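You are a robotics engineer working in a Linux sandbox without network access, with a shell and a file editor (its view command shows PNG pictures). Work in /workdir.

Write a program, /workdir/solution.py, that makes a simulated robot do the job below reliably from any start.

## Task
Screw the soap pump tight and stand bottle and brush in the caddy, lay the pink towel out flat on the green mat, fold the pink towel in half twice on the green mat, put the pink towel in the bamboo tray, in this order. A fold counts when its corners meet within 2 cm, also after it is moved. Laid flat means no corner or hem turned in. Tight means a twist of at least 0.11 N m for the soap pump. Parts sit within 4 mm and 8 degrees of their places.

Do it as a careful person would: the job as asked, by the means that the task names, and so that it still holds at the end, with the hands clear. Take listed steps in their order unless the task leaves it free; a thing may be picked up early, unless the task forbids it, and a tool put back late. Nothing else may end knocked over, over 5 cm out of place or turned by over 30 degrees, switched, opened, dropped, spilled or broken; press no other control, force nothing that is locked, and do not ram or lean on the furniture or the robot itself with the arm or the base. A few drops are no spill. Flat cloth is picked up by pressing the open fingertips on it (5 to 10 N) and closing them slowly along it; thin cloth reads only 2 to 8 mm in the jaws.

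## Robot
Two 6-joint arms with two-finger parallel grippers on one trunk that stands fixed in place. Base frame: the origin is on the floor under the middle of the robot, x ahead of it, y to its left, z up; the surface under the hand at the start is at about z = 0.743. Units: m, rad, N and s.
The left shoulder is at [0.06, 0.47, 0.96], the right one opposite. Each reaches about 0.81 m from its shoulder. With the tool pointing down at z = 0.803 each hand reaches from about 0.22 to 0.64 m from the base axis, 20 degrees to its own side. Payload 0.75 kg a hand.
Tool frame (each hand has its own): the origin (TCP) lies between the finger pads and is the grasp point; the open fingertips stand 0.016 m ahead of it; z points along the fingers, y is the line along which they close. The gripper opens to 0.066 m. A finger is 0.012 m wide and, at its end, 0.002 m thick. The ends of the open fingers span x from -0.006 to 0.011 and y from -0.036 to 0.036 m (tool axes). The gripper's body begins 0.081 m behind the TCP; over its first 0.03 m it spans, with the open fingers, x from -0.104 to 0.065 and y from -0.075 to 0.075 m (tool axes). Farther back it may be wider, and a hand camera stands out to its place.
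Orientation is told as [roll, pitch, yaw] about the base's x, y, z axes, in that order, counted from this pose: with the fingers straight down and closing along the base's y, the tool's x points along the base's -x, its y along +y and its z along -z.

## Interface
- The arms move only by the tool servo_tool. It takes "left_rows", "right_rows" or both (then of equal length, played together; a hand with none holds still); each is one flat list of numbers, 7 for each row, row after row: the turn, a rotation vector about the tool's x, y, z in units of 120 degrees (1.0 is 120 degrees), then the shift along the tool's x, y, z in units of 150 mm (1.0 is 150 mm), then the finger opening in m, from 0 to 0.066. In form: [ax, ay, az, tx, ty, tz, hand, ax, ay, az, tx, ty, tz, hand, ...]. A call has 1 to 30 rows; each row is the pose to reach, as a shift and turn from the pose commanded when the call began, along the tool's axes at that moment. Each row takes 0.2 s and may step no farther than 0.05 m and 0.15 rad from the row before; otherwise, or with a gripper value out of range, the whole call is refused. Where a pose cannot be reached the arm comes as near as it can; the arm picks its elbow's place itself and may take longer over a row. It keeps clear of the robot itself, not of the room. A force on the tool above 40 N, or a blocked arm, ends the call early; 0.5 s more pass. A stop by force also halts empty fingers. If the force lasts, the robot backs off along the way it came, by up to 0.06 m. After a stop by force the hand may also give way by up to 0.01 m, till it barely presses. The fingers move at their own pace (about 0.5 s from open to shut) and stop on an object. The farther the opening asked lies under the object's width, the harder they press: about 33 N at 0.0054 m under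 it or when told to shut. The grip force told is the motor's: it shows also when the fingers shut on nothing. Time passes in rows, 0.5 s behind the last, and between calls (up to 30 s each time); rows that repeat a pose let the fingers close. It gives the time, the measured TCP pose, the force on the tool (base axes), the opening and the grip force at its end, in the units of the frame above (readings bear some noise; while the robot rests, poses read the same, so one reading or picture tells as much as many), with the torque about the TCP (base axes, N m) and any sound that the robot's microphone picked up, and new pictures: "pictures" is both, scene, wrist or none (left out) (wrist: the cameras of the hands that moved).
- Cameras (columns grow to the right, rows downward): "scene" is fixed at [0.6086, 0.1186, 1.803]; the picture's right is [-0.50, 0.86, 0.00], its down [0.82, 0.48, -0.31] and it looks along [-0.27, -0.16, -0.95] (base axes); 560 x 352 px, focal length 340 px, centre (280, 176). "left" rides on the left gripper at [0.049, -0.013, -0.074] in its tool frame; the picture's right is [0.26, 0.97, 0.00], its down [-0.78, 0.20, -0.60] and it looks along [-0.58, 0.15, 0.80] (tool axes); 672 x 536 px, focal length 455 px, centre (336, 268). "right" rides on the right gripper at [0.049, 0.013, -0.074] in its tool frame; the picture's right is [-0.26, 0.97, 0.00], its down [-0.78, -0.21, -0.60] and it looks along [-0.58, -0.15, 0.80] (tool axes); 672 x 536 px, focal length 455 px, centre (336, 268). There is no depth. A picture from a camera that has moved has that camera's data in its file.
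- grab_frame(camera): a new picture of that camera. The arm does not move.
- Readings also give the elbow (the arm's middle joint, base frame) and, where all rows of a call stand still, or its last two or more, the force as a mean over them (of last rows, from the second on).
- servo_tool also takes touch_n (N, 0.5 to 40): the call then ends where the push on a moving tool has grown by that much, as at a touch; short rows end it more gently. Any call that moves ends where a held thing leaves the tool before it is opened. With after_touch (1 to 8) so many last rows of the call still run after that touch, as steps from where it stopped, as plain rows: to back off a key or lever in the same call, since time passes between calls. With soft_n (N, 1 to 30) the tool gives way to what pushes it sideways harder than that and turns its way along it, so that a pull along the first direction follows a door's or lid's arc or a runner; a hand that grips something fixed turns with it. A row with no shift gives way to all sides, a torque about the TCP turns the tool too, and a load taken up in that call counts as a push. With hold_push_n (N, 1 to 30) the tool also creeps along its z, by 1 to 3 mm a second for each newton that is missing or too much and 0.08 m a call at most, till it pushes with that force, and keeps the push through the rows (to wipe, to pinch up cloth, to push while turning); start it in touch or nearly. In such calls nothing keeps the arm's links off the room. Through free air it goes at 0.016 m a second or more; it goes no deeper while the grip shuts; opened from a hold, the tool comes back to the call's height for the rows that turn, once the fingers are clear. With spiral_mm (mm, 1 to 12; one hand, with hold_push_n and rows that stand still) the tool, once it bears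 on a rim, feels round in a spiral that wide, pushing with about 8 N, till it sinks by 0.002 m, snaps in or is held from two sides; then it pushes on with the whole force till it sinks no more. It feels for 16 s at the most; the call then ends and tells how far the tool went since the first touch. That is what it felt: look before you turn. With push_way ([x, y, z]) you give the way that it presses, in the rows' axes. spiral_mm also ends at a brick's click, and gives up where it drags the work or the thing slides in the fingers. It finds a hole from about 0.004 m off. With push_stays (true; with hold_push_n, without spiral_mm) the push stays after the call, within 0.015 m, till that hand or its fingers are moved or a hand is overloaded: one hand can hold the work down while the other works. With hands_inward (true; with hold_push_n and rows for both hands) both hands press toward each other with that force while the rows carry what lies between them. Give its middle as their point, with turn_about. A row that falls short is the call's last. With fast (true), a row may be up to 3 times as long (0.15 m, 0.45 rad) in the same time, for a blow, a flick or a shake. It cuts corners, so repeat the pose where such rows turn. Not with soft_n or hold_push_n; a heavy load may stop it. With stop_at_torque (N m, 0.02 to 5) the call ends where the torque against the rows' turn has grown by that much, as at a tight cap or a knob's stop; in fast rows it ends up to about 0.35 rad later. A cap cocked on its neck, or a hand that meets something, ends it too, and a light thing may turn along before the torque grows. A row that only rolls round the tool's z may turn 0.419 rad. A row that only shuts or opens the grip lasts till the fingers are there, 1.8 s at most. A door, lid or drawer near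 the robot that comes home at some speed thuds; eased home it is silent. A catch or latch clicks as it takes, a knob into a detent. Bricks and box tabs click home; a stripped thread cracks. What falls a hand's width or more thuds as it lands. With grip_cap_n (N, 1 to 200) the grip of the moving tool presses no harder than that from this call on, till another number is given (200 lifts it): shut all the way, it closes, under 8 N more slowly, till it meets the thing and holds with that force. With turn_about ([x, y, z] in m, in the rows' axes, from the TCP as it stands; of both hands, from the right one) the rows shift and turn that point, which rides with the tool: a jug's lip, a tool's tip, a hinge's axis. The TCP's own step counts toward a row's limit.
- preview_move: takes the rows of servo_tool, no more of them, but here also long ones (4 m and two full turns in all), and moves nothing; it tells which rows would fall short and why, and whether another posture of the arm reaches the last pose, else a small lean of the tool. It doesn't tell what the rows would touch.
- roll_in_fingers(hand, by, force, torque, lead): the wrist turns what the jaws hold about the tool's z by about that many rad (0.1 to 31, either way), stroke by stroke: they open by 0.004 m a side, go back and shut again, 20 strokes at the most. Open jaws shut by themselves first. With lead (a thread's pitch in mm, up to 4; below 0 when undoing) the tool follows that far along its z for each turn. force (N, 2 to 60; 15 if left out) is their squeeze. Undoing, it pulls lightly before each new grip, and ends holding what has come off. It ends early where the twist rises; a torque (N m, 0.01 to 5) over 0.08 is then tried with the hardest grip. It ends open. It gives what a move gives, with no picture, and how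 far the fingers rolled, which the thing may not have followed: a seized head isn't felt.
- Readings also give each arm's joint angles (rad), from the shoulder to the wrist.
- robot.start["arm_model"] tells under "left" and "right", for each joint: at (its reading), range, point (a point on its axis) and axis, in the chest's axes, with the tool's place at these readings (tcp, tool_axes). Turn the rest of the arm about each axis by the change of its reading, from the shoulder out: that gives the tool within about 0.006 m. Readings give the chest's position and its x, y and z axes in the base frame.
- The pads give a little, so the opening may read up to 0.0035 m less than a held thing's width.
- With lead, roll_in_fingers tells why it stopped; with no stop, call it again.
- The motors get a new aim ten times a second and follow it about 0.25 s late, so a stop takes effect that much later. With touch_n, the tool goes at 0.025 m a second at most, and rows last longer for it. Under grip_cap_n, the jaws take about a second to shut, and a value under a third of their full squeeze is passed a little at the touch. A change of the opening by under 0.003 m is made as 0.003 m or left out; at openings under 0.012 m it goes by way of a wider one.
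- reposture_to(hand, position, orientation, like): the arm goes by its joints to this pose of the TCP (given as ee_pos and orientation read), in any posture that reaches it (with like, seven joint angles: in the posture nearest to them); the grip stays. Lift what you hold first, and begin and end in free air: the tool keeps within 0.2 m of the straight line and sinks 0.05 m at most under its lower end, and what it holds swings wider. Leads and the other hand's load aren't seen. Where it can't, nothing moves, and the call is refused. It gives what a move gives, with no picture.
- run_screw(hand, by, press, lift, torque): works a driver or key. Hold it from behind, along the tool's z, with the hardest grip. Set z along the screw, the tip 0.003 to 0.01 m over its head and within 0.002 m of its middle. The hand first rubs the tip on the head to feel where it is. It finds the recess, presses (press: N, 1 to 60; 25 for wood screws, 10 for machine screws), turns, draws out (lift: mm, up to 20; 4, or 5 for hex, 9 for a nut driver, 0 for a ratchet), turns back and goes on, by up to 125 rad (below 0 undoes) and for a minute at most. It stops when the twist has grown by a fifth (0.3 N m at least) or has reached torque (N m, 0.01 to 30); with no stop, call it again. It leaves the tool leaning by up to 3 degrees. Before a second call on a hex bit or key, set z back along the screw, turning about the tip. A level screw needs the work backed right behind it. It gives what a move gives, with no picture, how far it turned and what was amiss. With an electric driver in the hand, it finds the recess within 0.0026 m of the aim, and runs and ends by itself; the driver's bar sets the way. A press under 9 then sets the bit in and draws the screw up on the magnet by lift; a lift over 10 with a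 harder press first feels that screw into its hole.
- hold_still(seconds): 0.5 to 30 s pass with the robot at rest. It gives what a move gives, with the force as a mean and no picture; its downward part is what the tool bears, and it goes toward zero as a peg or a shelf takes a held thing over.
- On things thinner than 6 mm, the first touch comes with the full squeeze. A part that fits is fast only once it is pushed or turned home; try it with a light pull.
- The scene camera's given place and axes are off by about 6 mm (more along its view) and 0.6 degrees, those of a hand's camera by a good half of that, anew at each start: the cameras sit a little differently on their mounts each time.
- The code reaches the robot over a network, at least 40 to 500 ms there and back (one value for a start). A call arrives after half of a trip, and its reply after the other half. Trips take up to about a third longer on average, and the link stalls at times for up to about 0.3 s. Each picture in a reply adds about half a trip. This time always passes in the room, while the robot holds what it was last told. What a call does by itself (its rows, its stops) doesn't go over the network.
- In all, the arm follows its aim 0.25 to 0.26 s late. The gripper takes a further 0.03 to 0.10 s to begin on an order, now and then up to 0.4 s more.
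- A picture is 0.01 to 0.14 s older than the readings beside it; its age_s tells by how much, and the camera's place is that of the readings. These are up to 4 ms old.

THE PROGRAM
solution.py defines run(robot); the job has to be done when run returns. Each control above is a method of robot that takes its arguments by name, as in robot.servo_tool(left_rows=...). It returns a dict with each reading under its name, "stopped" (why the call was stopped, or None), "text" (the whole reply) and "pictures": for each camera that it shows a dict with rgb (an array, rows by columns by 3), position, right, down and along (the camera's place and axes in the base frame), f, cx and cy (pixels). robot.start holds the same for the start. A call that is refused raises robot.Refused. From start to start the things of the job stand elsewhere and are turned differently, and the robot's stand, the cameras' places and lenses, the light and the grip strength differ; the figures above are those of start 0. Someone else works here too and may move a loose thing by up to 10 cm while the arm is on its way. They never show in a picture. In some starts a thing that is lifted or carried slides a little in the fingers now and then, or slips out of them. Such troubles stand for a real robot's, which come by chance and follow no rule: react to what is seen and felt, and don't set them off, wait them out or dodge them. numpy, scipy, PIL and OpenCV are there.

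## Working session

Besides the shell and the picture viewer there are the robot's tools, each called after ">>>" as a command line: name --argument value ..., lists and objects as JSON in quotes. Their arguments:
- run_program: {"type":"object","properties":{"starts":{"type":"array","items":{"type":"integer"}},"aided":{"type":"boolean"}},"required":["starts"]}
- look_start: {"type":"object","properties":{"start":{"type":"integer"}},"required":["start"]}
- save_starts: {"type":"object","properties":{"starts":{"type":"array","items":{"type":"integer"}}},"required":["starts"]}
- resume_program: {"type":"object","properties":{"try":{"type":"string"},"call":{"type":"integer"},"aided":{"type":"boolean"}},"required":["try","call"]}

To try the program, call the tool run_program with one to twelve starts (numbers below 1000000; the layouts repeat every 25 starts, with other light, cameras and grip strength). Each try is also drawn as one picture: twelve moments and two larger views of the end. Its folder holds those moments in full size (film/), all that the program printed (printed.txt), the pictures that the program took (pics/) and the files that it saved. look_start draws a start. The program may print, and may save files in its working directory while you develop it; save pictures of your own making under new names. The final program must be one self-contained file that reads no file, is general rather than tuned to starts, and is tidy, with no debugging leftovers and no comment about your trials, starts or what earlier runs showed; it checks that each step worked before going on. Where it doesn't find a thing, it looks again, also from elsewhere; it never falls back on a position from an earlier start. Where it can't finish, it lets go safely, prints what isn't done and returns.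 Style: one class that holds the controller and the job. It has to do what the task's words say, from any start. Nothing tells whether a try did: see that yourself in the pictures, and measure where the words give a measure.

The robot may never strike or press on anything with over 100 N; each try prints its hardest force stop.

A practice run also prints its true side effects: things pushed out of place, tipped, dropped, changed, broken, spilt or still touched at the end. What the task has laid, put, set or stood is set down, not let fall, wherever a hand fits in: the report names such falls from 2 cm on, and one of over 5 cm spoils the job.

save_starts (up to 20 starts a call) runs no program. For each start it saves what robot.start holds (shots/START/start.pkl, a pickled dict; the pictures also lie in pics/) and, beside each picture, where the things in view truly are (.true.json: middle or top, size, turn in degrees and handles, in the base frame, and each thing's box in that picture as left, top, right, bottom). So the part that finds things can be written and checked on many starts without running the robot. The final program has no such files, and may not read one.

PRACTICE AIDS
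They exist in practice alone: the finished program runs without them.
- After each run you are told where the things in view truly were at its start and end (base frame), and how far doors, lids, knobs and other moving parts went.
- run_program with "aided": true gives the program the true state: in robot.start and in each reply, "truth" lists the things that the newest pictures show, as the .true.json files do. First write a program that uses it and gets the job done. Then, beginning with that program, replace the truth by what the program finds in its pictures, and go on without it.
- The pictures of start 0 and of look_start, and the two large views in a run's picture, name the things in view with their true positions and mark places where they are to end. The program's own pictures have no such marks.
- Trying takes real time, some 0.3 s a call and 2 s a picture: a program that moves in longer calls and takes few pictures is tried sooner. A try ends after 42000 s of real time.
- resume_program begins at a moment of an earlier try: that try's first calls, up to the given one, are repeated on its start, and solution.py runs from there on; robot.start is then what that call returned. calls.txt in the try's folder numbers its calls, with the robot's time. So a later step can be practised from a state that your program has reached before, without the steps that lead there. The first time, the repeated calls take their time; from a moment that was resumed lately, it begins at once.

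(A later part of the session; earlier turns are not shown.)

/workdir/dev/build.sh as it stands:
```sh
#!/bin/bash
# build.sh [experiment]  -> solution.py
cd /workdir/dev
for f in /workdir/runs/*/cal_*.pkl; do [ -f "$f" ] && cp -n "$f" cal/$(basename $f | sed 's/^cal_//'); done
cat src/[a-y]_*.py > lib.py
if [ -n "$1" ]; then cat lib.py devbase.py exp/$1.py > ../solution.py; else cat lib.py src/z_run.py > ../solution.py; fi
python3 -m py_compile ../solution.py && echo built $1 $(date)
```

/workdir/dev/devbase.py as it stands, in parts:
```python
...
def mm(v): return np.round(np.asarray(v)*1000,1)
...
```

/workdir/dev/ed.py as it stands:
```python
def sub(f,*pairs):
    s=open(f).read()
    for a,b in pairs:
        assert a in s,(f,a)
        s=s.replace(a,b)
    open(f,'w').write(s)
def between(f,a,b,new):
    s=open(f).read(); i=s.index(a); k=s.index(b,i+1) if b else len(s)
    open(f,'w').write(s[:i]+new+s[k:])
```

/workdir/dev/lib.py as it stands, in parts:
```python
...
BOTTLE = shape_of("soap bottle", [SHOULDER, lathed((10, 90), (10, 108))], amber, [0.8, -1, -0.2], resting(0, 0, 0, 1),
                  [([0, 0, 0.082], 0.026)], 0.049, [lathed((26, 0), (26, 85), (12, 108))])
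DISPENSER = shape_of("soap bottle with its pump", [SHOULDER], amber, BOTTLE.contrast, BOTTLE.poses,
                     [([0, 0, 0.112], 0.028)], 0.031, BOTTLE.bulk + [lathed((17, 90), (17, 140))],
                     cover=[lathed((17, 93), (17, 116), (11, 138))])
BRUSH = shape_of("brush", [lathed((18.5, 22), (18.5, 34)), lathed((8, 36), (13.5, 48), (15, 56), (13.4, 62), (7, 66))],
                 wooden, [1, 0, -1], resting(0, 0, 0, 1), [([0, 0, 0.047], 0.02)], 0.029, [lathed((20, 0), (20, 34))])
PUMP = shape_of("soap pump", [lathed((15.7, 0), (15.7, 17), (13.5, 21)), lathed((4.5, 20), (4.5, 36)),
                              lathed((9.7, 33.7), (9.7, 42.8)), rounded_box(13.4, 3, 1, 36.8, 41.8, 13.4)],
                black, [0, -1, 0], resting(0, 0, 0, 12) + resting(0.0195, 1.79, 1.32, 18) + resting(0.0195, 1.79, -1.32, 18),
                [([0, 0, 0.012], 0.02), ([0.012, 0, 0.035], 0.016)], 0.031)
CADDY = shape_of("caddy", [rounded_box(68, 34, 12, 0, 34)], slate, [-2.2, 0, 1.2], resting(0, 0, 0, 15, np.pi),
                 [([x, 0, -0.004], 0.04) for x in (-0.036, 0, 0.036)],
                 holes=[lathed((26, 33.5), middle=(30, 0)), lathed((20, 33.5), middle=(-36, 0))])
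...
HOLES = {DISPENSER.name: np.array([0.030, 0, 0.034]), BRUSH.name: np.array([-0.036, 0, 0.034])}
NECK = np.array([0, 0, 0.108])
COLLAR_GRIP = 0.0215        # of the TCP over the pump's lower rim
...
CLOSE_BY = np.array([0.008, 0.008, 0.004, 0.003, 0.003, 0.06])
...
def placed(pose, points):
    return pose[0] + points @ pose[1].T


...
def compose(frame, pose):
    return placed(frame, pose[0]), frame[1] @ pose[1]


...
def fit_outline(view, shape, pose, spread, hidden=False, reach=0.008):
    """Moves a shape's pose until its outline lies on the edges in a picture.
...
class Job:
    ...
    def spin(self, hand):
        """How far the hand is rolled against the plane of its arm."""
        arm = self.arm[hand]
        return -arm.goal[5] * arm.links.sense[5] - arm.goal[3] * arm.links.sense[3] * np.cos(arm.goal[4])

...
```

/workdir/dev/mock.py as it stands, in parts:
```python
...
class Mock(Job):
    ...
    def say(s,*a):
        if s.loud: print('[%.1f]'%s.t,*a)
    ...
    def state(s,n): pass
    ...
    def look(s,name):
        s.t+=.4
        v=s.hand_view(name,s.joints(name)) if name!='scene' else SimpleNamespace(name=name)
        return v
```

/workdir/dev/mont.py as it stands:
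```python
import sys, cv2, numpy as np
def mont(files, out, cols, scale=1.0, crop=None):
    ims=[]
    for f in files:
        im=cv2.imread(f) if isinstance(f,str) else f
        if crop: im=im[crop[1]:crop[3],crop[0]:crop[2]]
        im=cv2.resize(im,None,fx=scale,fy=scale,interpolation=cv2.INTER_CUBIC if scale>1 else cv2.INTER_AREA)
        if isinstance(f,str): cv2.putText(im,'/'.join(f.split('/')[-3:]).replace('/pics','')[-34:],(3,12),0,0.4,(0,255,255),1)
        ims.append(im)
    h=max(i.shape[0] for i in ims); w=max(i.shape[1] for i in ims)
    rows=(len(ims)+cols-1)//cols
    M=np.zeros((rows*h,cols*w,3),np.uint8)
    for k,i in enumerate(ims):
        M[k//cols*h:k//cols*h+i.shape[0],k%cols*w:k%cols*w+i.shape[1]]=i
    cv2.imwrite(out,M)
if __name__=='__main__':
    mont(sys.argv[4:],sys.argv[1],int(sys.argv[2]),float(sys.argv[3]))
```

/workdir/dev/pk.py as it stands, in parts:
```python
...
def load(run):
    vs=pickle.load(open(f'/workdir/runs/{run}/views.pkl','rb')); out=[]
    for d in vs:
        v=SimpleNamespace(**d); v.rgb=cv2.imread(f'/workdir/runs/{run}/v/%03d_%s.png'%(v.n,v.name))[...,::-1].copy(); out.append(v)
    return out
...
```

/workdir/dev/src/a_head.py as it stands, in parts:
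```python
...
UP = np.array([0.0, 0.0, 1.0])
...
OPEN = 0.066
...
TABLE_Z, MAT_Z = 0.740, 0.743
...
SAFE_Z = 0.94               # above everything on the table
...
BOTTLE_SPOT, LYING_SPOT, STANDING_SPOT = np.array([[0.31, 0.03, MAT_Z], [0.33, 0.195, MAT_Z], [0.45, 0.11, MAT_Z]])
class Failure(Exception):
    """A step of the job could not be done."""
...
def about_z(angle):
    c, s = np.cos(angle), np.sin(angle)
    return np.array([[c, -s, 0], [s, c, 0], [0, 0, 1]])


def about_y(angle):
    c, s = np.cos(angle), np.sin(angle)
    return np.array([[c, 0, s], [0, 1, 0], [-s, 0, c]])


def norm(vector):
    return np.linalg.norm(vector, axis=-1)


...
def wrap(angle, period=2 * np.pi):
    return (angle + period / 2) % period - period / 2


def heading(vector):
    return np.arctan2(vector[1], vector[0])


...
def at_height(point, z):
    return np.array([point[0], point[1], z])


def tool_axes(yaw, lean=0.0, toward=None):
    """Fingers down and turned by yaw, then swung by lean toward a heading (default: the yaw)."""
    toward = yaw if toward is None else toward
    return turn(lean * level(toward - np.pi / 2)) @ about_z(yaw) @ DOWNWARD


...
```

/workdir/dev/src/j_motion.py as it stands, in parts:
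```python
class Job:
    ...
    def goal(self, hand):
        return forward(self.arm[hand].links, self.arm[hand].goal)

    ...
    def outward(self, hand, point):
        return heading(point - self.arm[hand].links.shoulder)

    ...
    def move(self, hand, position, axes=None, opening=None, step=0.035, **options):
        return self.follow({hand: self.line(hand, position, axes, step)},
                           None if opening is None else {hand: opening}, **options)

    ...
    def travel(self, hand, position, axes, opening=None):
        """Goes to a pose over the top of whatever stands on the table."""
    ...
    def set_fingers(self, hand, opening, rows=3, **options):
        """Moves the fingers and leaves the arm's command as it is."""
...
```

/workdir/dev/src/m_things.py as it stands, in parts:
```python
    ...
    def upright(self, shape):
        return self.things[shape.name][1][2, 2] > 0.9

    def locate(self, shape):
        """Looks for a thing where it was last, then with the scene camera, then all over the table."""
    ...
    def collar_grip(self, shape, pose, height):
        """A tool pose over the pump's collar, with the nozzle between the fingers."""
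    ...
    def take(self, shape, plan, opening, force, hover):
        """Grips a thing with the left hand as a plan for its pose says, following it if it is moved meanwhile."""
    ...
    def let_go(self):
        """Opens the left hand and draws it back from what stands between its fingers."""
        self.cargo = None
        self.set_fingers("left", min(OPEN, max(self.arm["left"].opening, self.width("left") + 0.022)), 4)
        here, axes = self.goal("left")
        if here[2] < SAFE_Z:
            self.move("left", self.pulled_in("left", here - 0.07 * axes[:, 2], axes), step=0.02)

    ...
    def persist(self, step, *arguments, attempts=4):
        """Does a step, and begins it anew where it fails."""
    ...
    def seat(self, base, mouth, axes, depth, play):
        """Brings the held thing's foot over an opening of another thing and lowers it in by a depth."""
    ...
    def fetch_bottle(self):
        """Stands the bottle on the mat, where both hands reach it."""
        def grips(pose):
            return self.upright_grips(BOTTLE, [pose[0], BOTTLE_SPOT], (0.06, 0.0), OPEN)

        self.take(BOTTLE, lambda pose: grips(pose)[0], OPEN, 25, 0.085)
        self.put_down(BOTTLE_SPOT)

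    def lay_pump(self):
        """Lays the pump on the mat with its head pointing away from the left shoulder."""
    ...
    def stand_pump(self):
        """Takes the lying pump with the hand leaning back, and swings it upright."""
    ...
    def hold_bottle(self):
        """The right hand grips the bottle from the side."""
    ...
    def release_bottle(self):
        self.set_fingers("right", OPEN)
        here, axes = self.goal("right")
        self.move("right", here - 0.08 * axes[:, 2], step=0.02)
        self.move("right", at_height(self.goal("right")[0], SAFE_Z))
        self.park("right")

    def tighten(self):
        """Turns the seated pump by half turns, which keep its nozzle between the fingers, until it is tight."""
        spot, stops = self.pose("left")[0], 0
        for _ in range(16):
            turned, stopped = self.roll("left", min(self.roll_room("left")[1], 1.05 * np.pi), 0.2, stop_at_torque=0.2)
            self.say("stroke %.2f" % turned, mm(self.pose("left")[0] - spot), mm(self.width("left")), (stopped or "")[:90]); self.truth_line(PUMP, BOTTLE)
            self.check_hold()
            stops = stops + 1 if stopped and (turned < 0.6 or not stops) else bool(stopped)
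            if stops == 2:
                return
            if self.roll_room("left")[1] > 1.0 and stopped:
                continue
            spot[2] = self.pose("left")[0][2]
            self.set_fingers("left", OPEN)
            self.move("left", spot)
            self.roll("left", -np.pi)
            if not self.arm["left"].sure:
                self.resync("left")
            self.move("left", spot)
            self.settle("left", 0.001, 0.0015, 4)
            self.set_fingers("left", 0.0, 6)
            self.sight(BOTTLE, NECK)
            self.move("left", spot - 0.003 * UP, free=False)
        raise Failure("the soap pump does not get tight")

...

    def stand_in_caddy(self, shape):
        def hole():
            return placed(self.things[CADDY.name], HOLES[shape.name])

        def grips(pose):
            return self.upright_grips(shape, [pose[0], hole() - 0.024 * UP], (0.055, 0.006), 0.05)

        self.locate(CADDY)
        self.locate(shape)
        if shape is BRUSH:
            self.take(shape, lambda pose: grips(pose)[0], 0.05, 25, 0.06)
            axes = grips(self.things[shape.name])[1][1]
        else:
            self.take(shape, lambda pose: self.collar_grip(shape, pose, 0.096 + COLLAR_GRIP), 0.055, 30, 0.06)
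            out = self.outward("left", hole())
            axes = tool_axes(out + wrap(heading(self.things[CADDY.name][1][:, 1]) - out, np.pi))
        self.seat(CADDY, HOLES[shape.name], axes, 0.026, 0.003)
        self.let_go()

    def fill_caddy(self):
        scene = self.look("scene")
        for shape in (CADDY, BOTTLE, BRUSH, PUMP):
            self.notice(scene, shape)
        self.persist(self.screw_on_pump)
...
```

```bash
cd /workdir/dev; python3 - <<'E'
from ed import *
between('src/m_things.py','    def tighten(self):','    def stand_in_caddy','''    def put_on_pump(self):
        """Brings the bottle and the pump to the mat, and seats the pump on the bottle's neck."""
        self.locate(BOTTLE)
        if norm((self.things[BOTTLE.name][0] - BOTTLE_SPOT)[:2]) > 0.02:
            self.fetch_bottle()
        for _ in range(4):
            self.locate(PUMP)
            pose = self.things[PUMP.name]
            if self.upright(PUMP):
                break
            aside = wrap(heading(pose[1][:, 2]) - self.outward("left", LYING_SPOT))
            if abs(aside) < 0.3 and norm((pose[0] - LYING_SPOT)[:2]) < 0.025:
                self.stand_pump()
            else:
                self.lay_pump()
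        self.take(PUMP, lambda pose: self.collar_grip(PUMP, pose, COLLAR_GRIP), 0.055, 30, 0.065)
        self.hold_bottle()
        self.seat(BOTTLE, NECK, tool_axes(self.outward("left", BOTTLE_SPOT) + 0.5), 0.0065, 0.0012)
        self.cargo = None

    def grip_collar(self, axes):
        """Takes the pump anew where it sits on the bottle."""
        self.close_on(PUMP, self.things[PUMP.name][0] + COLLAR_GRIP * UP, axes, 30)
        self.cargo = None
        self.move("left", self.goal("left")[0] - 0.003 * UP, free=False)

    def tighten(self):
        """Screws the seated pump tight. The hand goes back by half turns, which keep the nozzle between its fingers."""
        if self.goal("right")[0][2] > SAFE_Z:
            self.locate(BOTTLE)
            pose = placed(self.things[BOTTLE.name], NECK - 0.007 * UP), self.things[PUMP.name][1]
            self.things[PUMP.name] = pose
            self.hold_bottle()
            position, axes = self.collar_grip(PUMP, pose, COLLAR_GRIP)
            self.travel("left", position + 0.05 * UP, axes, OPEN)
            self.grip_collar(axes)
        stops = 0
        for _ in range(16):
            turned, stopped = self.roll("left", self.roll_room("left")[1], 0.2, stop_at_torque=0.2)
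            self.say("stroke %.2f" % turned, mm(self.pose("left")[0]), mm(self.width("left")), (stopped or "")[:90]); self.truth_line(PUMP, BOTTLE)
            if self.width("left") < PUMP.width - 0.005:
                raise Failure("the soap pump slipped from the fingers")
            self.things[PUMP.name] = compose(self.pose("left"), self.held)
            stops = stops + 1 if stopped and turned < 0.6 else int(bool(stopped))
            if stops == 2:
                return
            if not stopped or self.roll_room("left")[1] < 1.0:
                self.set_fingers("left", OPEN)
                self.move("left", self.pose("left")[0])
                self.roll("left", -np.pi)
                if not self.arm["left"].sure:
                    self.resync("left")
                self.grip_collar(self.goal("left")[1])
        raise Failure("the soap pump does not get tight")

    def screw_on_pump(self):
        self.put_on_pump()
        self.state("on")
        self.persist(self.tighten, attempts=2)
        nozzle, foot = heading(self.things.pop(PUMP.name)[1][:, 0]), self.things.pop(BOTTLE.name)[0]
        self.things[DISPENSER.name] = at_height(foot, MAT_Z), about_z(nozzle)
        self.let_go()
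        self.release_bottle()

''')
sub('src/m_things.py',('''        self.locate(CADDY)
        self.locate(shape)
        if shape is BRUSH:
''','''        self.locate(CADDY)
        self.locate(shape)
        if shape is BRUSH:
            self.things[DISPENSER.name] = placed(self.things[CADDY.name], HOLES[DISPENSER.name] - 0.026 * UP), np.eye(3)
'''),('''0.026, 0.003)
        self.let_go()
''','''0.026, 0.003)
        self.let_go()
        pose, quality = fit_outline(self.look("left"), shape, (hole() - 0.026 * UP, np.eye(3)), CLOSE_BY)
        self.seen(shape, pose, quality, (hole() - 0.026 * UP,))
        if quality < 0.5 or norm(pose[0] - hole() + 0.026 * UP) > 0.012:
            raise Failure(f"the {shape.name} does not stand in the caddy")
'''))
E
./build.sh pm3; cat > /tmp/t2.py <<'E'
import sys,json,glob,time,traceback; sys.path.insert(0,'/workdir/dev')
from mock import *
lib.fit_outline=lambda v,s,p,*a,**k:(p,1)
class M2(Mock):
    def notice(s,v,sh,track=0):
        if sh is PUMP and s.things[PUMP.name][1][2,2]>.9: s.things[PUMP.name]=(at_height(s.things[PUMP.name][0],MAT_Z),about_z(heading(s.things[PUMP.name][1][:,0])))
        return True
    def seen(s,*a): pass
    def truth_line(s,*a): pass
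    def pose(s,h): return s.goal(h)
    def width(s,h): return (.049 if h=='right' else s.w) if s.arm[h].opening==0 else s.arm[h].opening
    def close_on(s,sh,*a): s.w=sh.width; s.o.append('%s %d/%d'%(sh.name[-4:],np.degrees(np.arccos(-a[1][2,2])),np.degrees(s.spin('left')))); return super().close_on(sh,*a)
    def drawn(s,*a): return False
    def resync(s,h): pass
    def recover(s): raise
    def roll(s,h,a,*p,**o):
        s.arm[h].command=s.arm[h].goal.copy(); s.n+=1
        if s.n>3: return .1,'tight'
        s.arm[h].goal=s.arm[h].goal+np.r_[np.zeros(5),a*s.arm[h].links.sense[5]]; return a,None
    def roll_room(s,h): s.arm[h].command=s.arm[h].goal.copy(); return super().roll_room(h)
for st in range(25):
    T={t['name']:t for t in json.load(open(glob.glob(f'/workdir/shots/{st}/pics/*scene*.true.json')[0]))['things']}
    if any(n not in T for n in('soap pump','soap bottle','nail brush','stone caddy')): continue
    j=M2((*T['green mat']['top'][:2],0)); j.loud=st==int(sys.argv[1]); t0=time.time(); j.reading={'right_contact_force':0}; j.o=[]; j.n=0
    P=lambda n:at_height(T[n]['centre'],.74)
    R=about_z(np.radians(T['soap pump']['yaw']-49))@about_y(1.79)@about_z(1.32)
    j.things={'caddy':(P('stone caddy'),about_z(np.radians(T['stone caddy']['yaw']+90))),'soap bottle':(P('soap bottle'),np.eye(3)),'brush':(P('nail brush'),np.eye(3)),'soap pump':(at_height(np.array(T['soap pump']['centre'])-R@[.0055,0,.0215],.7595),R)}
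    try:
        j.fill_caddy()
        print(st,'ok t=%.0f cpu %.1f'%(j.t,time.time()-t0),j.o,'maxstep %.2f'%np.abs(np.diff(j.trail['left'],axis=0)).max())
    except Failure as e:
        print(st,'FAIL',e,[f.name for f in traceback.extract_tb(e.__traceback__)],j.o)
E
python3 /tmp/t2.py 99
```

```text
built pm3 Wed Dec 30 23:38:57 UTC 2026
0 ok t=233 cpu 0.5 ['ttle 0/0', 'pump 0/18', 'pump 38/0', 'pump 0/76', 'pump 0/11', 'pump 0/-168', 'pump 0/-168', 'pump 0/11', 'rush 19/-131'] maxstep 3.43
1 ok t=243 cpu 0.3 ['ttle 7/0', 'pump 0/165', 'pump 38/0', 'pump 0/76', 'pump 0/11', 'pump 0/-168', 'pump 0/-168', 'pump 0/11', 'rush 7/-16'] maxstep 3.43
2 ok t=232 cpu 0.4 ['ttle 0/0', 'pump 0/-71', 'pump 38/0', 'pump 0/76', 'pump 0/11', 'pump 0/-168', 'pump 0/-168', 'pump 0/11', 'rush 11/-84'] maxstep 3.43
3 ok t=241 cpu 0.5 ['ttle 4/0', 'pump 0/-126', 'pump 38/0', 'pump 0/76', 'pump 0/11', 'pump 0/-168', 'pump 0/-168', 'pump 0/11', 'rush 15/-141'] maxstep 3.43
4 ok t=231 cpu 0.3 ['ttle 0/0', 'pump 0/-77', 'pump 38/0', 'pump 0/76', 'pump 0/11', 'pump 0/-168', 'pump 0/-168', 'pump 0/11', 'rush 11/0'] maxstep 3.43
5 ok t=229 cpu 0.3 ['ttle 0/0', 'pump 0/37', 'pump 38/0', 'pump 0/76', 'pump 0/11', 'pump 0/-168', 'pump 0/-168', 'pump 0/11', 'rush 7/0'] maxstep 3.43
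6 ok t=244 cpu 0.4 ['ttle 0/0', 'pump 0/167', 'pump 38/0', 'pump 0/76', 'pump 0/11', 'pump 0/-168', 'pump 0/-168', 'pump 0/11', 'rush 7/0'] maxstep 3.43
7 ok t=235 cpu 0.3 ['ttle 0/0', 'pump 0/-108', 'pump 38/0', 'pump 0/76', 'pump 0/11', 'pump 0/-168', 'pump 0/-168', 'pump 0/11', 'rush 7/0'] maxstep 3.43
8 ok t=238 cpu 0.3 ['ttle 0/0', 'pump 11/49', 'pump 38/0', 'pump 0/76', 'pump 0/11', 'pump 0/-168', 'pump 0/-168', 'pump 0/11', 'rush 7/-141'] maxstep 3.43
9 ok t=234 cpu 0.3 ['ttle 0/0', 'pump 0/93', 'pump 38/0', 'pump 0/76', 'pump 0/11', 'pump 0/-168', 'pump 0/-168', 'pump 0/11', 'rush 7/0'] maxstep 3.43
10 ok t=231 cpu 0.4 ['ttle 7/0', 'pump 0/-49', 'pump 38/0', 'pump 0/76', 'pump 0/11', 'pump 0/-168', 'pump 0/-168', 'pump 0/11', 'rush 11/-56'] maxstep 3.43
11 ok t=232 cpu 0.3 ['ttle 0/0', 'pump 0/-105', 'pump 38/0', 'pump 0/76', 'pump 0/11', 'pump 0/-168', 'pump 0/-168', 'pump 0/11', 'rush 7/0'] maxstep 3.43
12 ok t=235 cpu 0.3 ['ttle 7/0', 'pump 0/47', 'pump 38/0', 'pump 0/76', 'pump 0/11', 'pump 0/-168', 'pump 0/-168', 'pump 0/11', 'rush 7/0'] maxstep 3.43
13 ok t=237 cpu 0.4 ['ttle 0/0', 'pump 0/-152', 'pump 38/0', 'pump 0/76', 'pump 0/11', 'pump 0/-168', 'pump 0/-168', 'pump 0/11', 'rush 7/0'] maxstep 3.43
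14 ok t=234 cpu 0.4 ['ttle 27/0', 'pump 0/-93', 'pump 38/0', 'pump 0/76', 'pump 0/11', 'pump 0/-168', 'pump 0/-168', 'pump 0/11', 'rush 7/-17'] maxstep 3.43
15 ok t=232 cpu 0.4 ['ttle 0/0', 'pump 0/28', 'pump 38/0', 'pump 0/76', 'pump 0/11', 'pump 0/-168', 'pump 0/-168', 'pump 0/11', 'rush 7/-124'] maxstep 3.43
16 ok t=236 cpu 0.5 ['ttle 0/0', 'pump 0/-64', 'pump 38/0', 'pump 0/76', 'pump 0/11', 'pump 0/-168', 'pump 0/-168', 'pump 0/11', 'rush 15/0'] maxstep 3.43
17 ok t=227 cpu 0.4 ['ttle 0/0', 'pump 0/7', 'pump 38/0', 'pump 0/76', 'pump 0/11', 'pump 0/-168', 'pump 0/-168', 'pump 0/11', 'rush 7/17'] maxstep 3.43
18 ok t=233 cpu 0.6 ['ttle 24/0', 'pump 0/-91', 'pump 38/0', 'pump 0/76', 'pump 0/11', 'pump 0/-168', 'pump 0/-168', 'pump 0/11', 'rush 11/-35'] maxstep 3.43
19 ok t=239 cpu 0.5 ['ttle 0/0', 'pump 11/53', 'pump 38/0', 'pump 0/76', 'pump 0/11', 'pump 0/-168', 'pump 0/-168', 'pump 0/11', 'rush 11/-126'] maxstep 3.43
20 ok t=230 cpu 0.4 ['ttle 0/0', 'pump 0/-48', 'pump 38/0', 'pump 0/76', 'pump 0/11', 'pump 0/-168', 'pump 0/-168', 'pump 0/11', 'rush 7/0'] maxstep 3.43
21 ok t=230 cpu 0.5 ['ttle 0/0', 'pump 0/-60', 'pump 38/0', 'pump 0/76', 'pump 0/11', 'pump 0/-168', 'pump 0/-168', 'pump 0/11', 'rush 11/-53'] maxstep 3.43
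22 ok t=235 cpu 0.4 ['ttle 0/0', 'pump 0/9', 'pump 38/0', 'pump 0/76', 'pump 0/11', 'pump 0/-168', 'pump 0/-168', 'pump 0/11', 'rush 7/0'] maxstep 3.43
23 ok t=244 cpu 1.4 ['ttle 0/0', 'pump 0/127', 'pump 38/0', 'pump 0/76', 'pump 0/11', 'pump 0/-168', 'pump 0/-168', 'pump 0/11', 'rush 11/-126'] maxstep 3.43
24 ok t=237 cpu 0.4 ['ttle 0/0', 'pump 0/-155', 'pump 38/0', 'pump 0/76', 'pump 0/11', 'pump 0/-168', 'pump 0/-168', 'pump 0/11', 'rush 7/0'] maxstep 3.43/workdir/dev/mock.py:25: RuntimeWarning: invalid value encountered in arccos
  P,R=s.goal(h); s.say(h,len(p)-1,'tip',mm(P+R@FINGERTIP),'lean %.0f'%np.degrees(np.arccos(-R[2,2])),'q',p[-1],'maxstep %.2f'%np.abs(np.diff(p,axis=0)).max())
```

```bash
cd /workdir/runs; ls 013_start3 013_start3/film 013_start3/v | tr '\n' ' '; cut -c1-250 013_start3/printed.txt | head -70
```

```text
013_start3: calls.txt film film.png flat.pkl lags.pkl pics printed.txt solution.py v views.pkl  013_start3/film: 00_0s.png 01_7s.png 02_18s.png 03_26s.png 04_44s.png 05_54s.png 06_61s.png 07_71s.png 08_80s.png 09_92s.png 10_99s.png 11_105s.png  013_start3/v: 000_scene.png 001_right.png 002_left.png 003_scene.png 004_left.png 005_right.png 006_scene.png 007_right.png 008_scene.png 009_scene.png 010_left.png 011_scene.png 012_scene.png 013_left.png 014_right.png 015_scene.png 016_left.png 017_right.png 018_scene.png [  6.5 r  16] mat [ 0.4278 -0.0035 -0.0007] scene [-0.1 -1.6 -0.7 -3.8 -0.3 -1.5] (array([  7.3,  -5. ,   7. , -31. ,   7.8, -33.6]), array([ 47.9, -13.6, -72.6])) (array([ -7.4,  -5.4,   2.4,  30.2,   4.1, -12.7]), array([ 45.1,  13.3, -70.5]))
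[ 14.0 r  53] press [1.8]
[ 18.0 r 106] width [np.float64(7.9)]
[ 26.0 r 195] length 0.4468414611533057
[ 26.0 r 198] TOWEL [[365, -112, 928], [438, -51, 1026], [367, -23, 1375], [426, -42, 1237]] 0.09 1.412 tips [[262, 239, 1019], [349, -68, 1392]] [66.0, 7.6]
[ 32.1 r 254] corner left [382.  -26.7   0. ] [-0.4948 -0.869  -0.    ]
[ 36.1 r 284] press [-1.8]
[ 45.4 r 388] width [np.float64(4.6)]
[ 54.2 r 464] length 0.5124989528379431
[ 54.2 r 466] TOWEL [[351, 99, 1401], [414, 94, 1164], [349, -24, 911], [388, 4, 1020]] 0.1 1.405 tips [[349, 70, 1398], [264, -241, 1023]] [4.5, 66.0]
[ 60.5 r 514] corner right [332. -64.   0.] [ 0.1957  0.9807 -0.    ]
[ 64.0 r 540] press [-0.8]
[ 68.2 r 580] width [np.float64(12.5)]
[ 71.4 r 607] TOWEL [[316, 189, 1020], [264, 15, 790], [298, -305, 1032], [292, -173, 792]] 0.2 1.032 tips [[303, 174, 994], [303, -280, 1007]] [4.4, 12.6]
[ 74.5 r 633] TOWEL [[553, 195, 793], [362, 24, 746], [535, -296, 792], [377, -161, 752]] 0.53 0.793 tips [[547, 178, 766], [548, -283, 763]] [4.5, 11.8]
[ 80.1 r 680] flap [358.7  20.7   0. ] [ 0.9313 -0.3642 -0.    ]
[ 84.1 r 711] press [0.8]
[ 88.3 r 762] width [np.float64(4.2)]
[ 91.9 r 800] TOWEL [[238, 191, 778], [266, 157, 1024], [263, -228, 1049], [241, -241, 792]] 0.16 1.049 tips [[263, 155, 1023], [267, -206, 1020]] [3.9, 12.3]
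[ 95.5 r 830] TOWEL [[278, 179, 746], [534, 157, 760], [525, -222, 786], [328, -252, 752]] 0.83 0.786 tips [[532, 155, 758], [535, -203, 757]] [3.9, 12.5]
[ 99.2 r 859] TOWEL [[278, 179, 746], [571, 176, 761], [604, -231, 746], [328, -253, 752]] 0.96 0.762 tips [[554, 179, 886], [553, -225, 883]] [50.0, 50.4]
[ 99.2 r 861] state flat time 99.2
[ 99.2 r 861] TOWEL [[278, 179, 746], [571, 176, 761], [604, -231, 746], [328, -253, 752]] 0.96 0.762 tips [[554, 179, 886], [553, -225, 883]] [50.0, 50.4]
[104.8 r 879] press [0.5 1.8]
[104.8 r 879] FAIL the left hand cannot reach [0.562 0.13  0.759]
```

View /workdir/runs/013_start3/film.png

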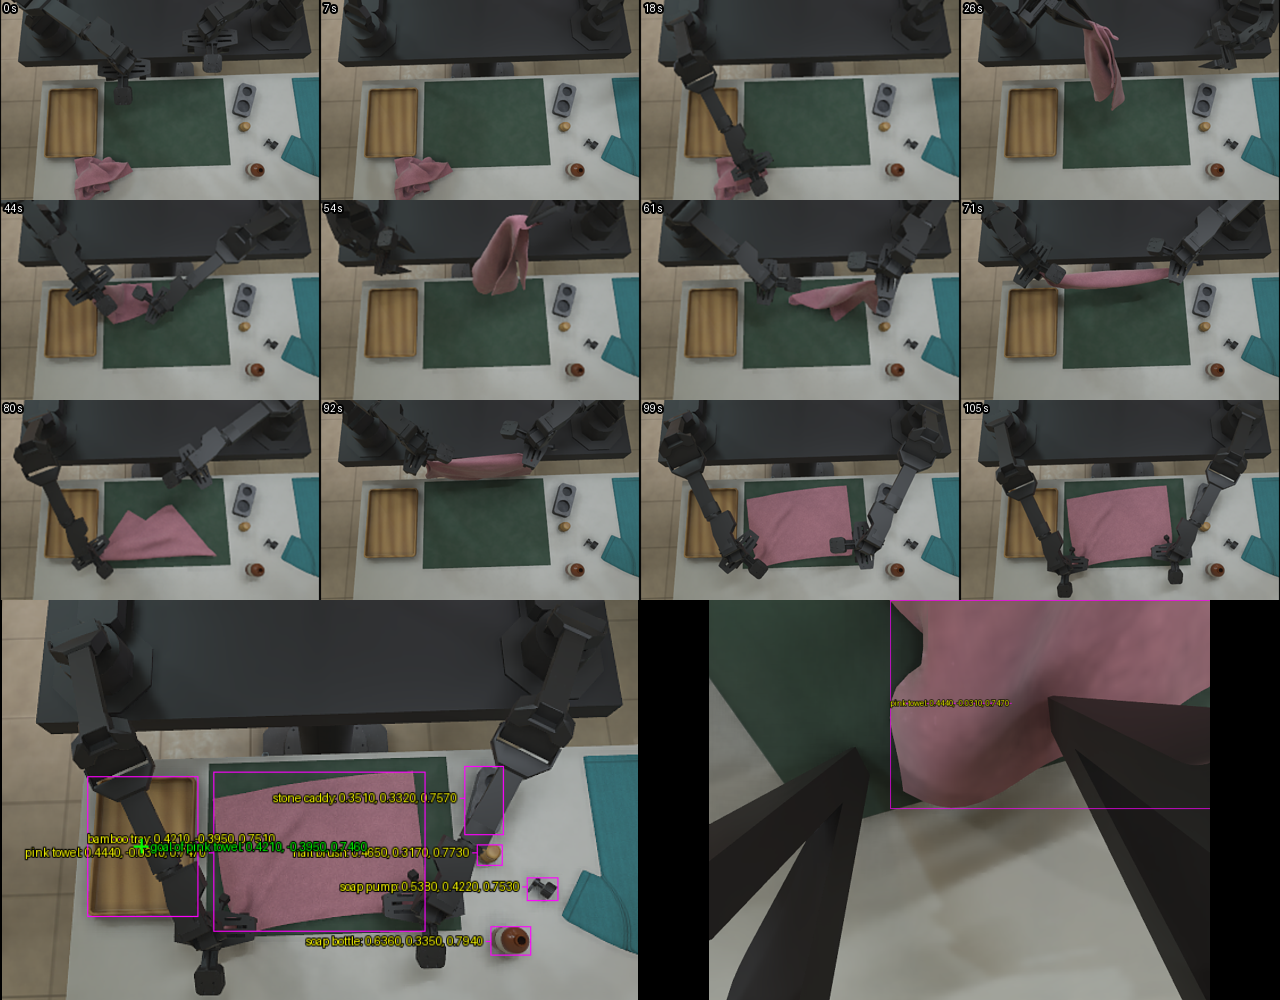

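```bash
cd /workdir/runs; for s in 0 1 2 4 5 6 7 8 9 10 11; do echo "== $s"; grep -v "press\|corner \|mat \[" 013_start$s/printed.txt | sed 's/ r *[0-9]*\]/]/; s/np.float64//g; s/\[\[/[/g; s/, /,/g' | cut -c1-170 | tail -n 9; done | head -130
```

```text
== 0
[ 22.2] width [(9.0)]
[ 31.0] length 0.41300629109701004
[ 31.0] TOWEL [316,-52,979],[423,-97,1159],[351,-27,1385],[423,-81,1270]] 0.1 1.417 tips [260,236,1019],[346,-73,1398]] [66.0,8.5]
[ 39.5] FAIL the left hand cannot reach [ 0.357 -0.065  0.777]
== 1
[ 98.9] width [(8.1)]
[107.6] length 0.3890825188738214
[107.6] TOWEL [316,55,1359],[289,60,1352],[280,35,1005],[381,75,1017]] 0.09 1.41 tips [347,73,1397],[267,-241,1022]] [7.7,65.6]
[122.4] right 12 at [414.4 -61.  767.1] err [3.3 2.4 6.1] F [-3.0,-3.0,1.8] w 5.7 stopped in row 9 (right hand): the held thing left the tool; the commanded pose is now t
[123.4] width [(3.5)]
[131.8] length 0.4399279060502014
[131.8] TOWEL [399,-69,943],[334,-80,978],[373,-79,1300],[440,-73,1232]] 0.11 1.389 tips [263,241,1022],[353,-64,1388]] [65.6,3.3]
[151.4] width [(6.4)]
[155.1] FAIL the towel's corners were not found
== 2
[ 22.0] width [(9.5)]
[ 30.6] length 0.4133831791553273
[ 30.6] TOWEL [306,-62,977],[432,-100,1152],[366,-14,1362],[424,-83,1247]] 0.1 1.409 tips [259,240,1023],[346,-69,1389]] [66.1,9.1]
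[ 38.2] FAIL the left hand cannot reach [ 0.284 -0.111  0.802]
== 4
[ 86.0] width [(4.8)]
[ 89.6] TOWEL [292,191,767],[269,159,1023],[256,-225,1012],[244,-7,886]] 0.14 1.036 tips [272,154,1021],[268,-216,1023]] [4.6,4.4]
[ 93.1] TOWEL [287,203,752],[537,159,762],[524,-212,751],[391,4,764]] 0.43 0.775 tips [539,153,760],[538,-213,761]] [3.9,4.4]
[ 96.7] TOWEL [287,203,752],[539,171,776],[534,-225,746],[389,3,764]] 0.43 0.776 tips [558,166,890],[554,-230,888]] [50.1,50.1]
[ 96.7] state flat time 96.7
[ 96.7] TOWEL [287,203,752],[539,171,776],[534,-225,746],[389,3,764]] 0.43 0.776 tips [558,166,890],[554,-230,888]] [50.1,50.1]
[106.4] width [(4.4),(4.8)]
[106.4] fold1 1 True
[106.4] FAIL the right hand cannot reach [ 0.627 -0.208  0.82 ]
== 5
[119.6] TOWEL [238,184,746],[318,183,767],[331,-236,766],[285,-248,747]] 0.48 0.773 tips [267,172,881],[305,-232,882]] [49.9,49.9]
[119.6] state fold1 time 119.6
[119.6] TOWEL [238,184,746],[318,183,767],[331,-236,766],[285,-248,747]] 0.48 0.773 tips [267,172,881],[305,-232,882]] [49.9,49.9]
[130.6] right 12 at [ 375.9 -241.5  765.3] err [  4.4 -18.2   7.8] F [-0.6,-1.0,3.6] w 21.1 stopped in row 7 (right hand): the force on the tool passed its limit at 42 N 
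[131.6] width [(4.0)]
[131.6] fold2 0.7 True
[140.6] TOWEL [243,109,746],[237,106,750],[328,-281,882],[403,-263,784]] 0.39 0.951 tips [261,214,936],[372,-225,948]] [66.0,2.6]
[144.6] TOWEL [243,110,746],[237,106,750],[242,20,746],[347,-103,773]] 0.33 0.784 tips [262,213,939],[303,60,781]] [66.0,2.6]
[144.6] FAIL the right hand cannot reach [0.304 0.083 0.799]
== 6
[ 41.4] width [(13.3)]
[ 50.0] length 0.2794420746897779
[ 50.0] TOWEL [362,-62,1107],[384,-7,1143],[343,-3,1398],[437,-40,1250]] 0.08 1.443 tips [261,238,1025],[349,-70,1394]] [65.9,12.2]
[ 60.2] FAIL the left hand cannot reach [ 0.378 -0.042  0.757]
== 7
[190.9] state fold1 time 190.9
[190.9] TOWEL [243,217,746],[382,238,746],[452,-191,746],[294,-212,746]] 0.55 0.77 tips [277,205,885],[327,-200,886]] [50.3,50.0]
[205.8] right 12 at [ 439.8 -203.8  759.9] err [  3.3 -35.4   3.7] F [1.9,-1.1,6.0] w 29.2 stopped in row 7 (right hand): the force on the tool passed its limit at 40 N (
[207.0] width [(2.6)]
[207.0] fold2 0.2 True
[214.2] TOWEL [259,192,746],[458,145,746],[457,-198,961],[289,-238,743]] 0.56 0.961 tips [258,261,938],[442,-200,947]] [65.9,2.2]
[218.2] TOWEL [259,192,746],[458,145,746],[341,-75,796],[289,-238,743]] 0.52 0.797 tips [258,261,937],[326,-75,784]] [65.9,2.2]
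[228.2] TOWEL [259,192,746],[458,145,746],[275,-84,772],[289,-238,743]] 0.52 0.788 tips [257,261,936],[276,-580,1076]] [65.9,50.3]
[228.2] state fold2 time 228.2
== 8
[116.8] width [(5.9)]
[120.0] left 13 at [ 300.4   85.4 1051. ] err [ 80.8 -72.1  11.5] F [4.0,-6.3,4.6] w 5.9 stopped in row 10 (right hand): the held thing left the tool; the commanded pose 
[120.0] right 13 at [ 324.1 -180.7 1048.7] err [101.7  26.5   9.2] F [0.6,-1.0,-0.5] w 0.0 stopped in row 10 (right hand): the held thing left the tool; the commanded pos
[120.0] TOWEL [544,144,754],[369,107,747],[364,-20,799],[300,90,1041]] 0.27 1.052 tips [299,87,1034],[321,-182,1032]] [5.9,0.0]
[123.5] TOWEL [545,150,747],[370,108,746],[401,48,759],[479,178,766]] 0.36 0.789 tips [477,179,759],[481,-212,749]] [4.8,0.0]
[128.0] TOWEL [541,142,747],[369,108,746],[400,47,759],[517,192,761]] 0.36 0.786 tips [501,182,879],[507,-223,884]] [50.3,50.3]
[128.0] state flat time 128.0
[128.0] TOWEL [541,142,747],[369,108,746],[400,47,759],[517,192,761]] 0.36 0.786 tips [501,182,879],[507,-223,884]] [50.3,50.3]
[128.0] FAIL the right hand cannot reach [0.537 0.146 0.743]
== 9
[171.0] TOWEL [232,198,746],[215,174,754],[245,-210,752],[281,-236,748]] 0.5 0.767 tips [262,169,888],[310,-204,888]] [49.7,49.7]
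[183.8] right 3 at [ 328. -231.  775.] err [1.5 1.  7. ] F [-0.5,-0.9,4.4] w 53.5 stopped in row 3 (right hand): the force on the tool passed its limit at 40 N (the readi
[185.4] right 2 at [ 329.  -231.4  775. ] err [ 2.5  0.6 12. ] F [-0.2,-4.1,8.1] w 53.0 stopped in row 2 (right hand): the force on the tool passed its limit at 45 N (the
[186.8] right 2 at [ 330.5 -231.   775.1] err [ 4.   1.  17.1] F [-0.6,-2.3,7.2] w 53.2 stopped in row 2 (right hand): the force on the tool passed its limit at 53 N (the
[191.9] width [(2.6)]
[191.9] fold2 0.7 True
[199.9] TOWEL [242,156,746],[225,128,754],[250,-203,936],[328,-257,777]] 0.4 0.959 tips [272,215,936],[327,-203,951]] [65.8,2.4]
[205.1] TOWEL [242,156,746],[225,128,754],[217,93,760],[303,-88,777]] 0.32 0.797 tips [270,215,935],[288,98,787]] [65.8,2.4]
[205.1] FAIL the right hand cannot reach [0.296 0.115 0.8  ]
== 10
[ 51.1] width [(16.0)]
[ 61.5] length 0.2721041949381202
[ 61.5] TOWEL [380,-59,1117],[386,2,1150],[292,-16,1392],[295,-80,1294]] 0.1 1.454 tips [266,232,1020],[348,-72,1393]] [66.0,15.0]
[ 80.5] width [(4.0)]
[ 91.2] length 0.4558158048692029
[ 91.2] TOWEL [402,101,1176],[338,88,1385],[279,59,1008],[416,90,910]] 0.1 1.414 tips [347,82,1400],[269,-241,1021]] [3.5,66.0]
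[104.7] FAIL the right hand cannot reach [0.447 0.001 0.764]
== 11
[ 42.9] width [(14.4)]
[ 51.1] length 0.28921270265648746
[ 51.1] TOWEL [401,-97,1100],[379,-1,1121],[319,-22,1352],[426,-47,1322]] 0.09 1.441 tips [262,231,1021],[352,-71,1389]] [66.0,13.6]
[ 66.1] width [(6.9)]
[ 68.8] left 6 at [ 369.3   48.1 1074.4] err [-1.3 -0.9  7.6] F [2.6,-5.0,4.1] w 0.0 stopped in row 7 (left hand): the held thing left the tool; the commanded pose is now
[ 75.9] FAIL the towel slipped from the fingers
```

```bash
cd /workdir/runs; python3 - <<'E'
import pickle
for s in (9,5):
  print([(d['n'],d['name'][0],d['t']) for d in pickle.load(open(f'/workdir/runs/013_start{s}/views.pkl','rb'))][-26:])
E
grep -v "corner \|mat \[" 013_start9/printed.txt | sed 's/ r *[0-9]*\]/]/; s/np.float64//g; s/\[\[/[/g; s/, /,/g' | cut -c1-170 | tail -n 22 | head -14;  grep -v "corner \|mat \[" 013_start5/printed.txt | sed 's/ r *[0-9]*\]/]/; s/np.float64//g; s/\[\[/[/g; s/, /,/g' | cut -c1-170 | tail -n 19 | head -11
```

```text
[(20, 's', 117.4), (21, 'l', 124.2), (22, 's', 137.3), (23, 's', 141.3), (24, 'l', 141.3), (25, 'r', 141.3), (26, 's', 146.8), (27, 'l', 146.8), (28, 'r', 146.8), (29, 's', 146.8), (30, 'l', 162.5), (31, 'r', 162.5), (32, 's', 162.5), (33, 's', 165.8), (34, 'l', 165.8), (35, 'r', 165.8), (36, 's', 171.0), (37, 'l', 171.0), (38, 'r', 171.0), (39, 's', 171.0), (40, 'r', 180.0), (41, 'r', 191.9), (42, 'l', 199.9), (43, 's', 199.9), (44, 's', 205.1), (45, 'l', 205.1)]
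[(9, 's', 81.9), (10, 'l', 87.4), (11, 's', 96.7), (12, 's', 100.1), (13, 'l', 100.1), (14, 'r', 100.1), (15, 's', 103.8), (16, 'l', 103.8), (17, 'r', 103.8), (18, 's', 103.8), (19, 'l', 114.0), (20, 'r', 114.0), (21, 's', 114.0), (22, 's', 116.2), (23, 'l', 116.2), (24, 'r', 116.2), (25, 's', 119.6), (26, 'l', 119.6), (27, 'r', 119.6), (28, 's', 119.6), (29, 'r', 126.2), (30, 'r', 131.6), (31, 'l', 140.6), (32, 's', 140.6), (33, 's', 144.6), (34, 'l', 144.6)]
[146.8] TOWEL [230,198,746],[527,193,751],[568,-211,747],[276,-232,749]] 0.95 0.764 tips [503,175,889],[506,-221,886]] [49.5,50.2]
[146.8] state flat time 146.8
[146.8] TOWEL [230,198,746],[527,193,751],[568,-211,747],[276,-232,749]] 0.95 0.764 tips [503,175,889],[506,-221,886]] [49.5,50.2]
[154.6] press [1.2 0.8]
[159.2] width [(4.4),(4.4)]
[159.2] fold1 0 True
[162.5] TOWEL [232,198,746],[304,152,817],[351,-185,805],[281,-236,749]] 0.51 0.821 tips [301,150,803],[346,-183,800]] [4.4,4.4]
[165.8] TOWEL [232,198,746],[265,152,783],[314,-184,774],[281,-236,749]] 0.47 0.79 tips [262,150,768],[308,-184,769]] [4.4,4.4]
[171.0] TOWEL [232,198,746],[215,174,754],[245,-210,752],[281,-236,748]] 0.5 0.767 tips [262,169,888],[310,-204,888]] [49.7,49.7]
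[171.0] state fold1 time 171.0
[171.0] TOWEL [232,198,746],[215,174,754],[245,-210,752],[281,-236,748]] 0.5 0.767 tips [262,169,888],[310,-204,888]] [49.7,49.7]
[183.8] right 3 at [ 328. -231.  775.] err [1.5 1.  7. ] F [-0.5,-0.9,4.4] w 53.5 stopped in row 3 (right hand): the force on the tool passed its limit at 40 N (the readi
[183.8] press [-5.]
[185.4] right 2 at [ 329.  -231.4  775. ] err [ 2.5  0.6 12. ] F [-0.2,-4.1,8.1] w 53.0 stopped in row 2 (right hand): the force on the tool passed its limit at 45 N (the
[100.1] TOWEL [235,188,746],[490,155,766],[461,-220,780],[273,-247,747]] 0.83 0.79 tips [483,159,767],[484,-207,764]] [4.2,4.6]
[103.8] TOWEL [235,188,746],[517,151,753],[567,-229,746],[273,-247,747]] 0.96 0.766 tips [505,170,886],[502,-222,881]] [50.6,50.2]
[103.8] state flat time 103.8
[103.8] TOWEL [235,188,746],[517,151,753],[567,-229,746],[273,-247,747]] 0.96 0.766 tips [505,170,886],[502,-222,881]] [50.6,50.2]
[107.6] press [ 4.6 -0.9]
[111.6] width [(4.6),(4.8)]
[111.6] fold1 2 True
[114.0] TOWEL [238,184,746],[349,166,796],[366,-210,813],[285,-248,747]] 0.5 0.827 tips [323,147,811],[361,-205,809]] [4.6,5.3]
[116.2] TOWEL [238,184,746],[311,171,769],[325,-209,775],[285,-248,747]] 0.47 0.79 tips [282,150,773],[321,-204,771]] [4.6,4.0]
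[119.6] TOWEL [238,184,746],[318,183,767],[331,-236,766],[285,-248,747]] 0.48 0.773 tips [267,172,881],[305,-232,882]] [49.9,49.9]
[119.6] state fold1 time 119.6
```

```bash
cd /workdir/runs; python3 ../dev/mont.py /tmp/a.png 4 0.55 013_start9/v/0{24,25,27,28,30,31,34,35,37,38,40,41}_*.png
```

```text
(no output)
```

View /tmp/a.png

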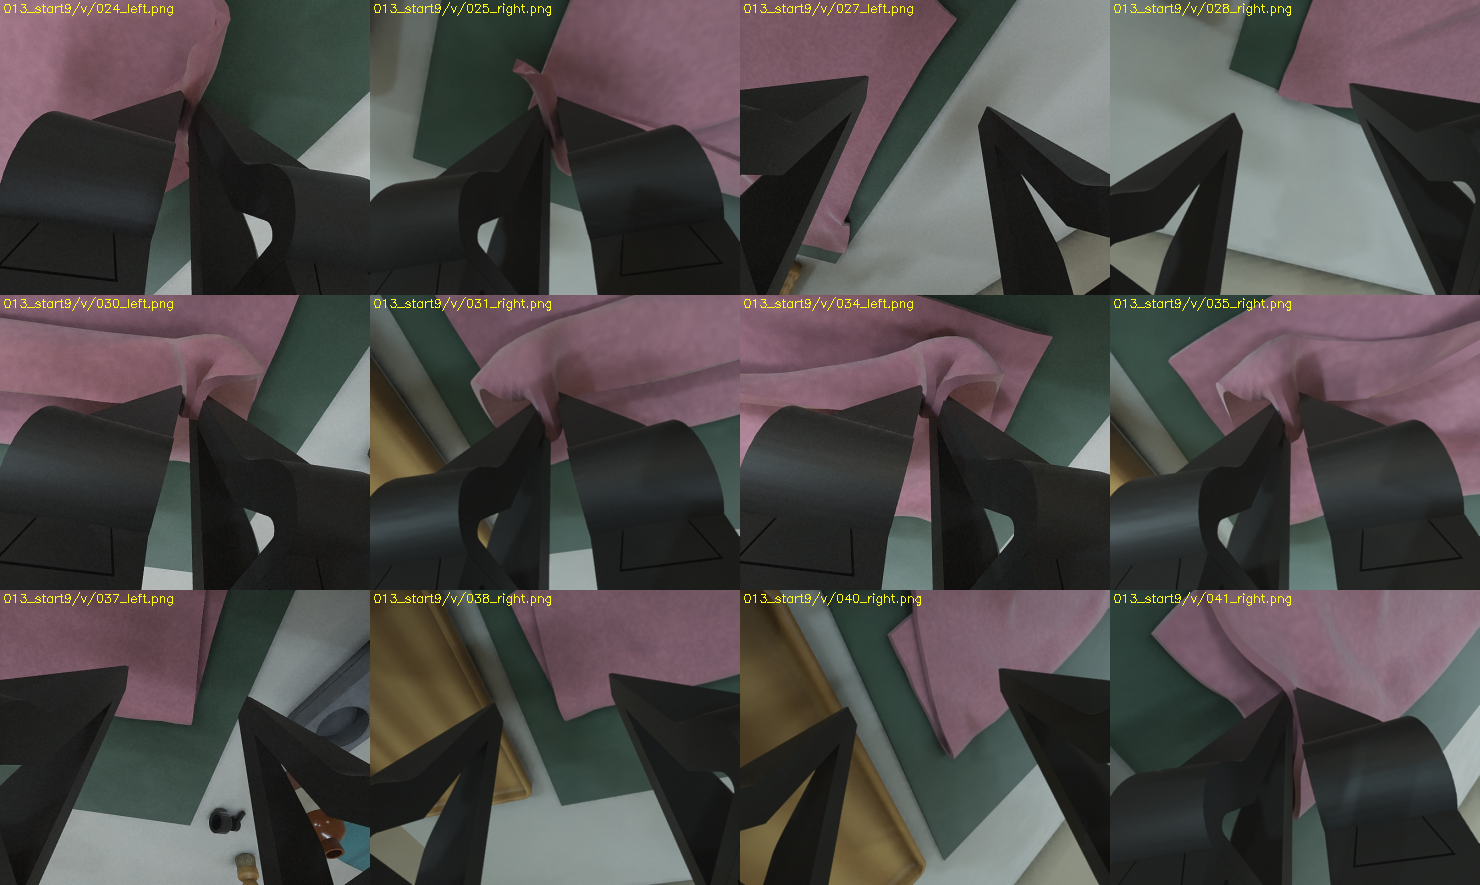

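```bash
cd /workdir/runs; python3 ../dev/mont.py /tmp/a.png 2 1.0 013_start9/v/0{34,42,45}_*.png 013_start3/v/004_*.png
```

```text
(no output)
```

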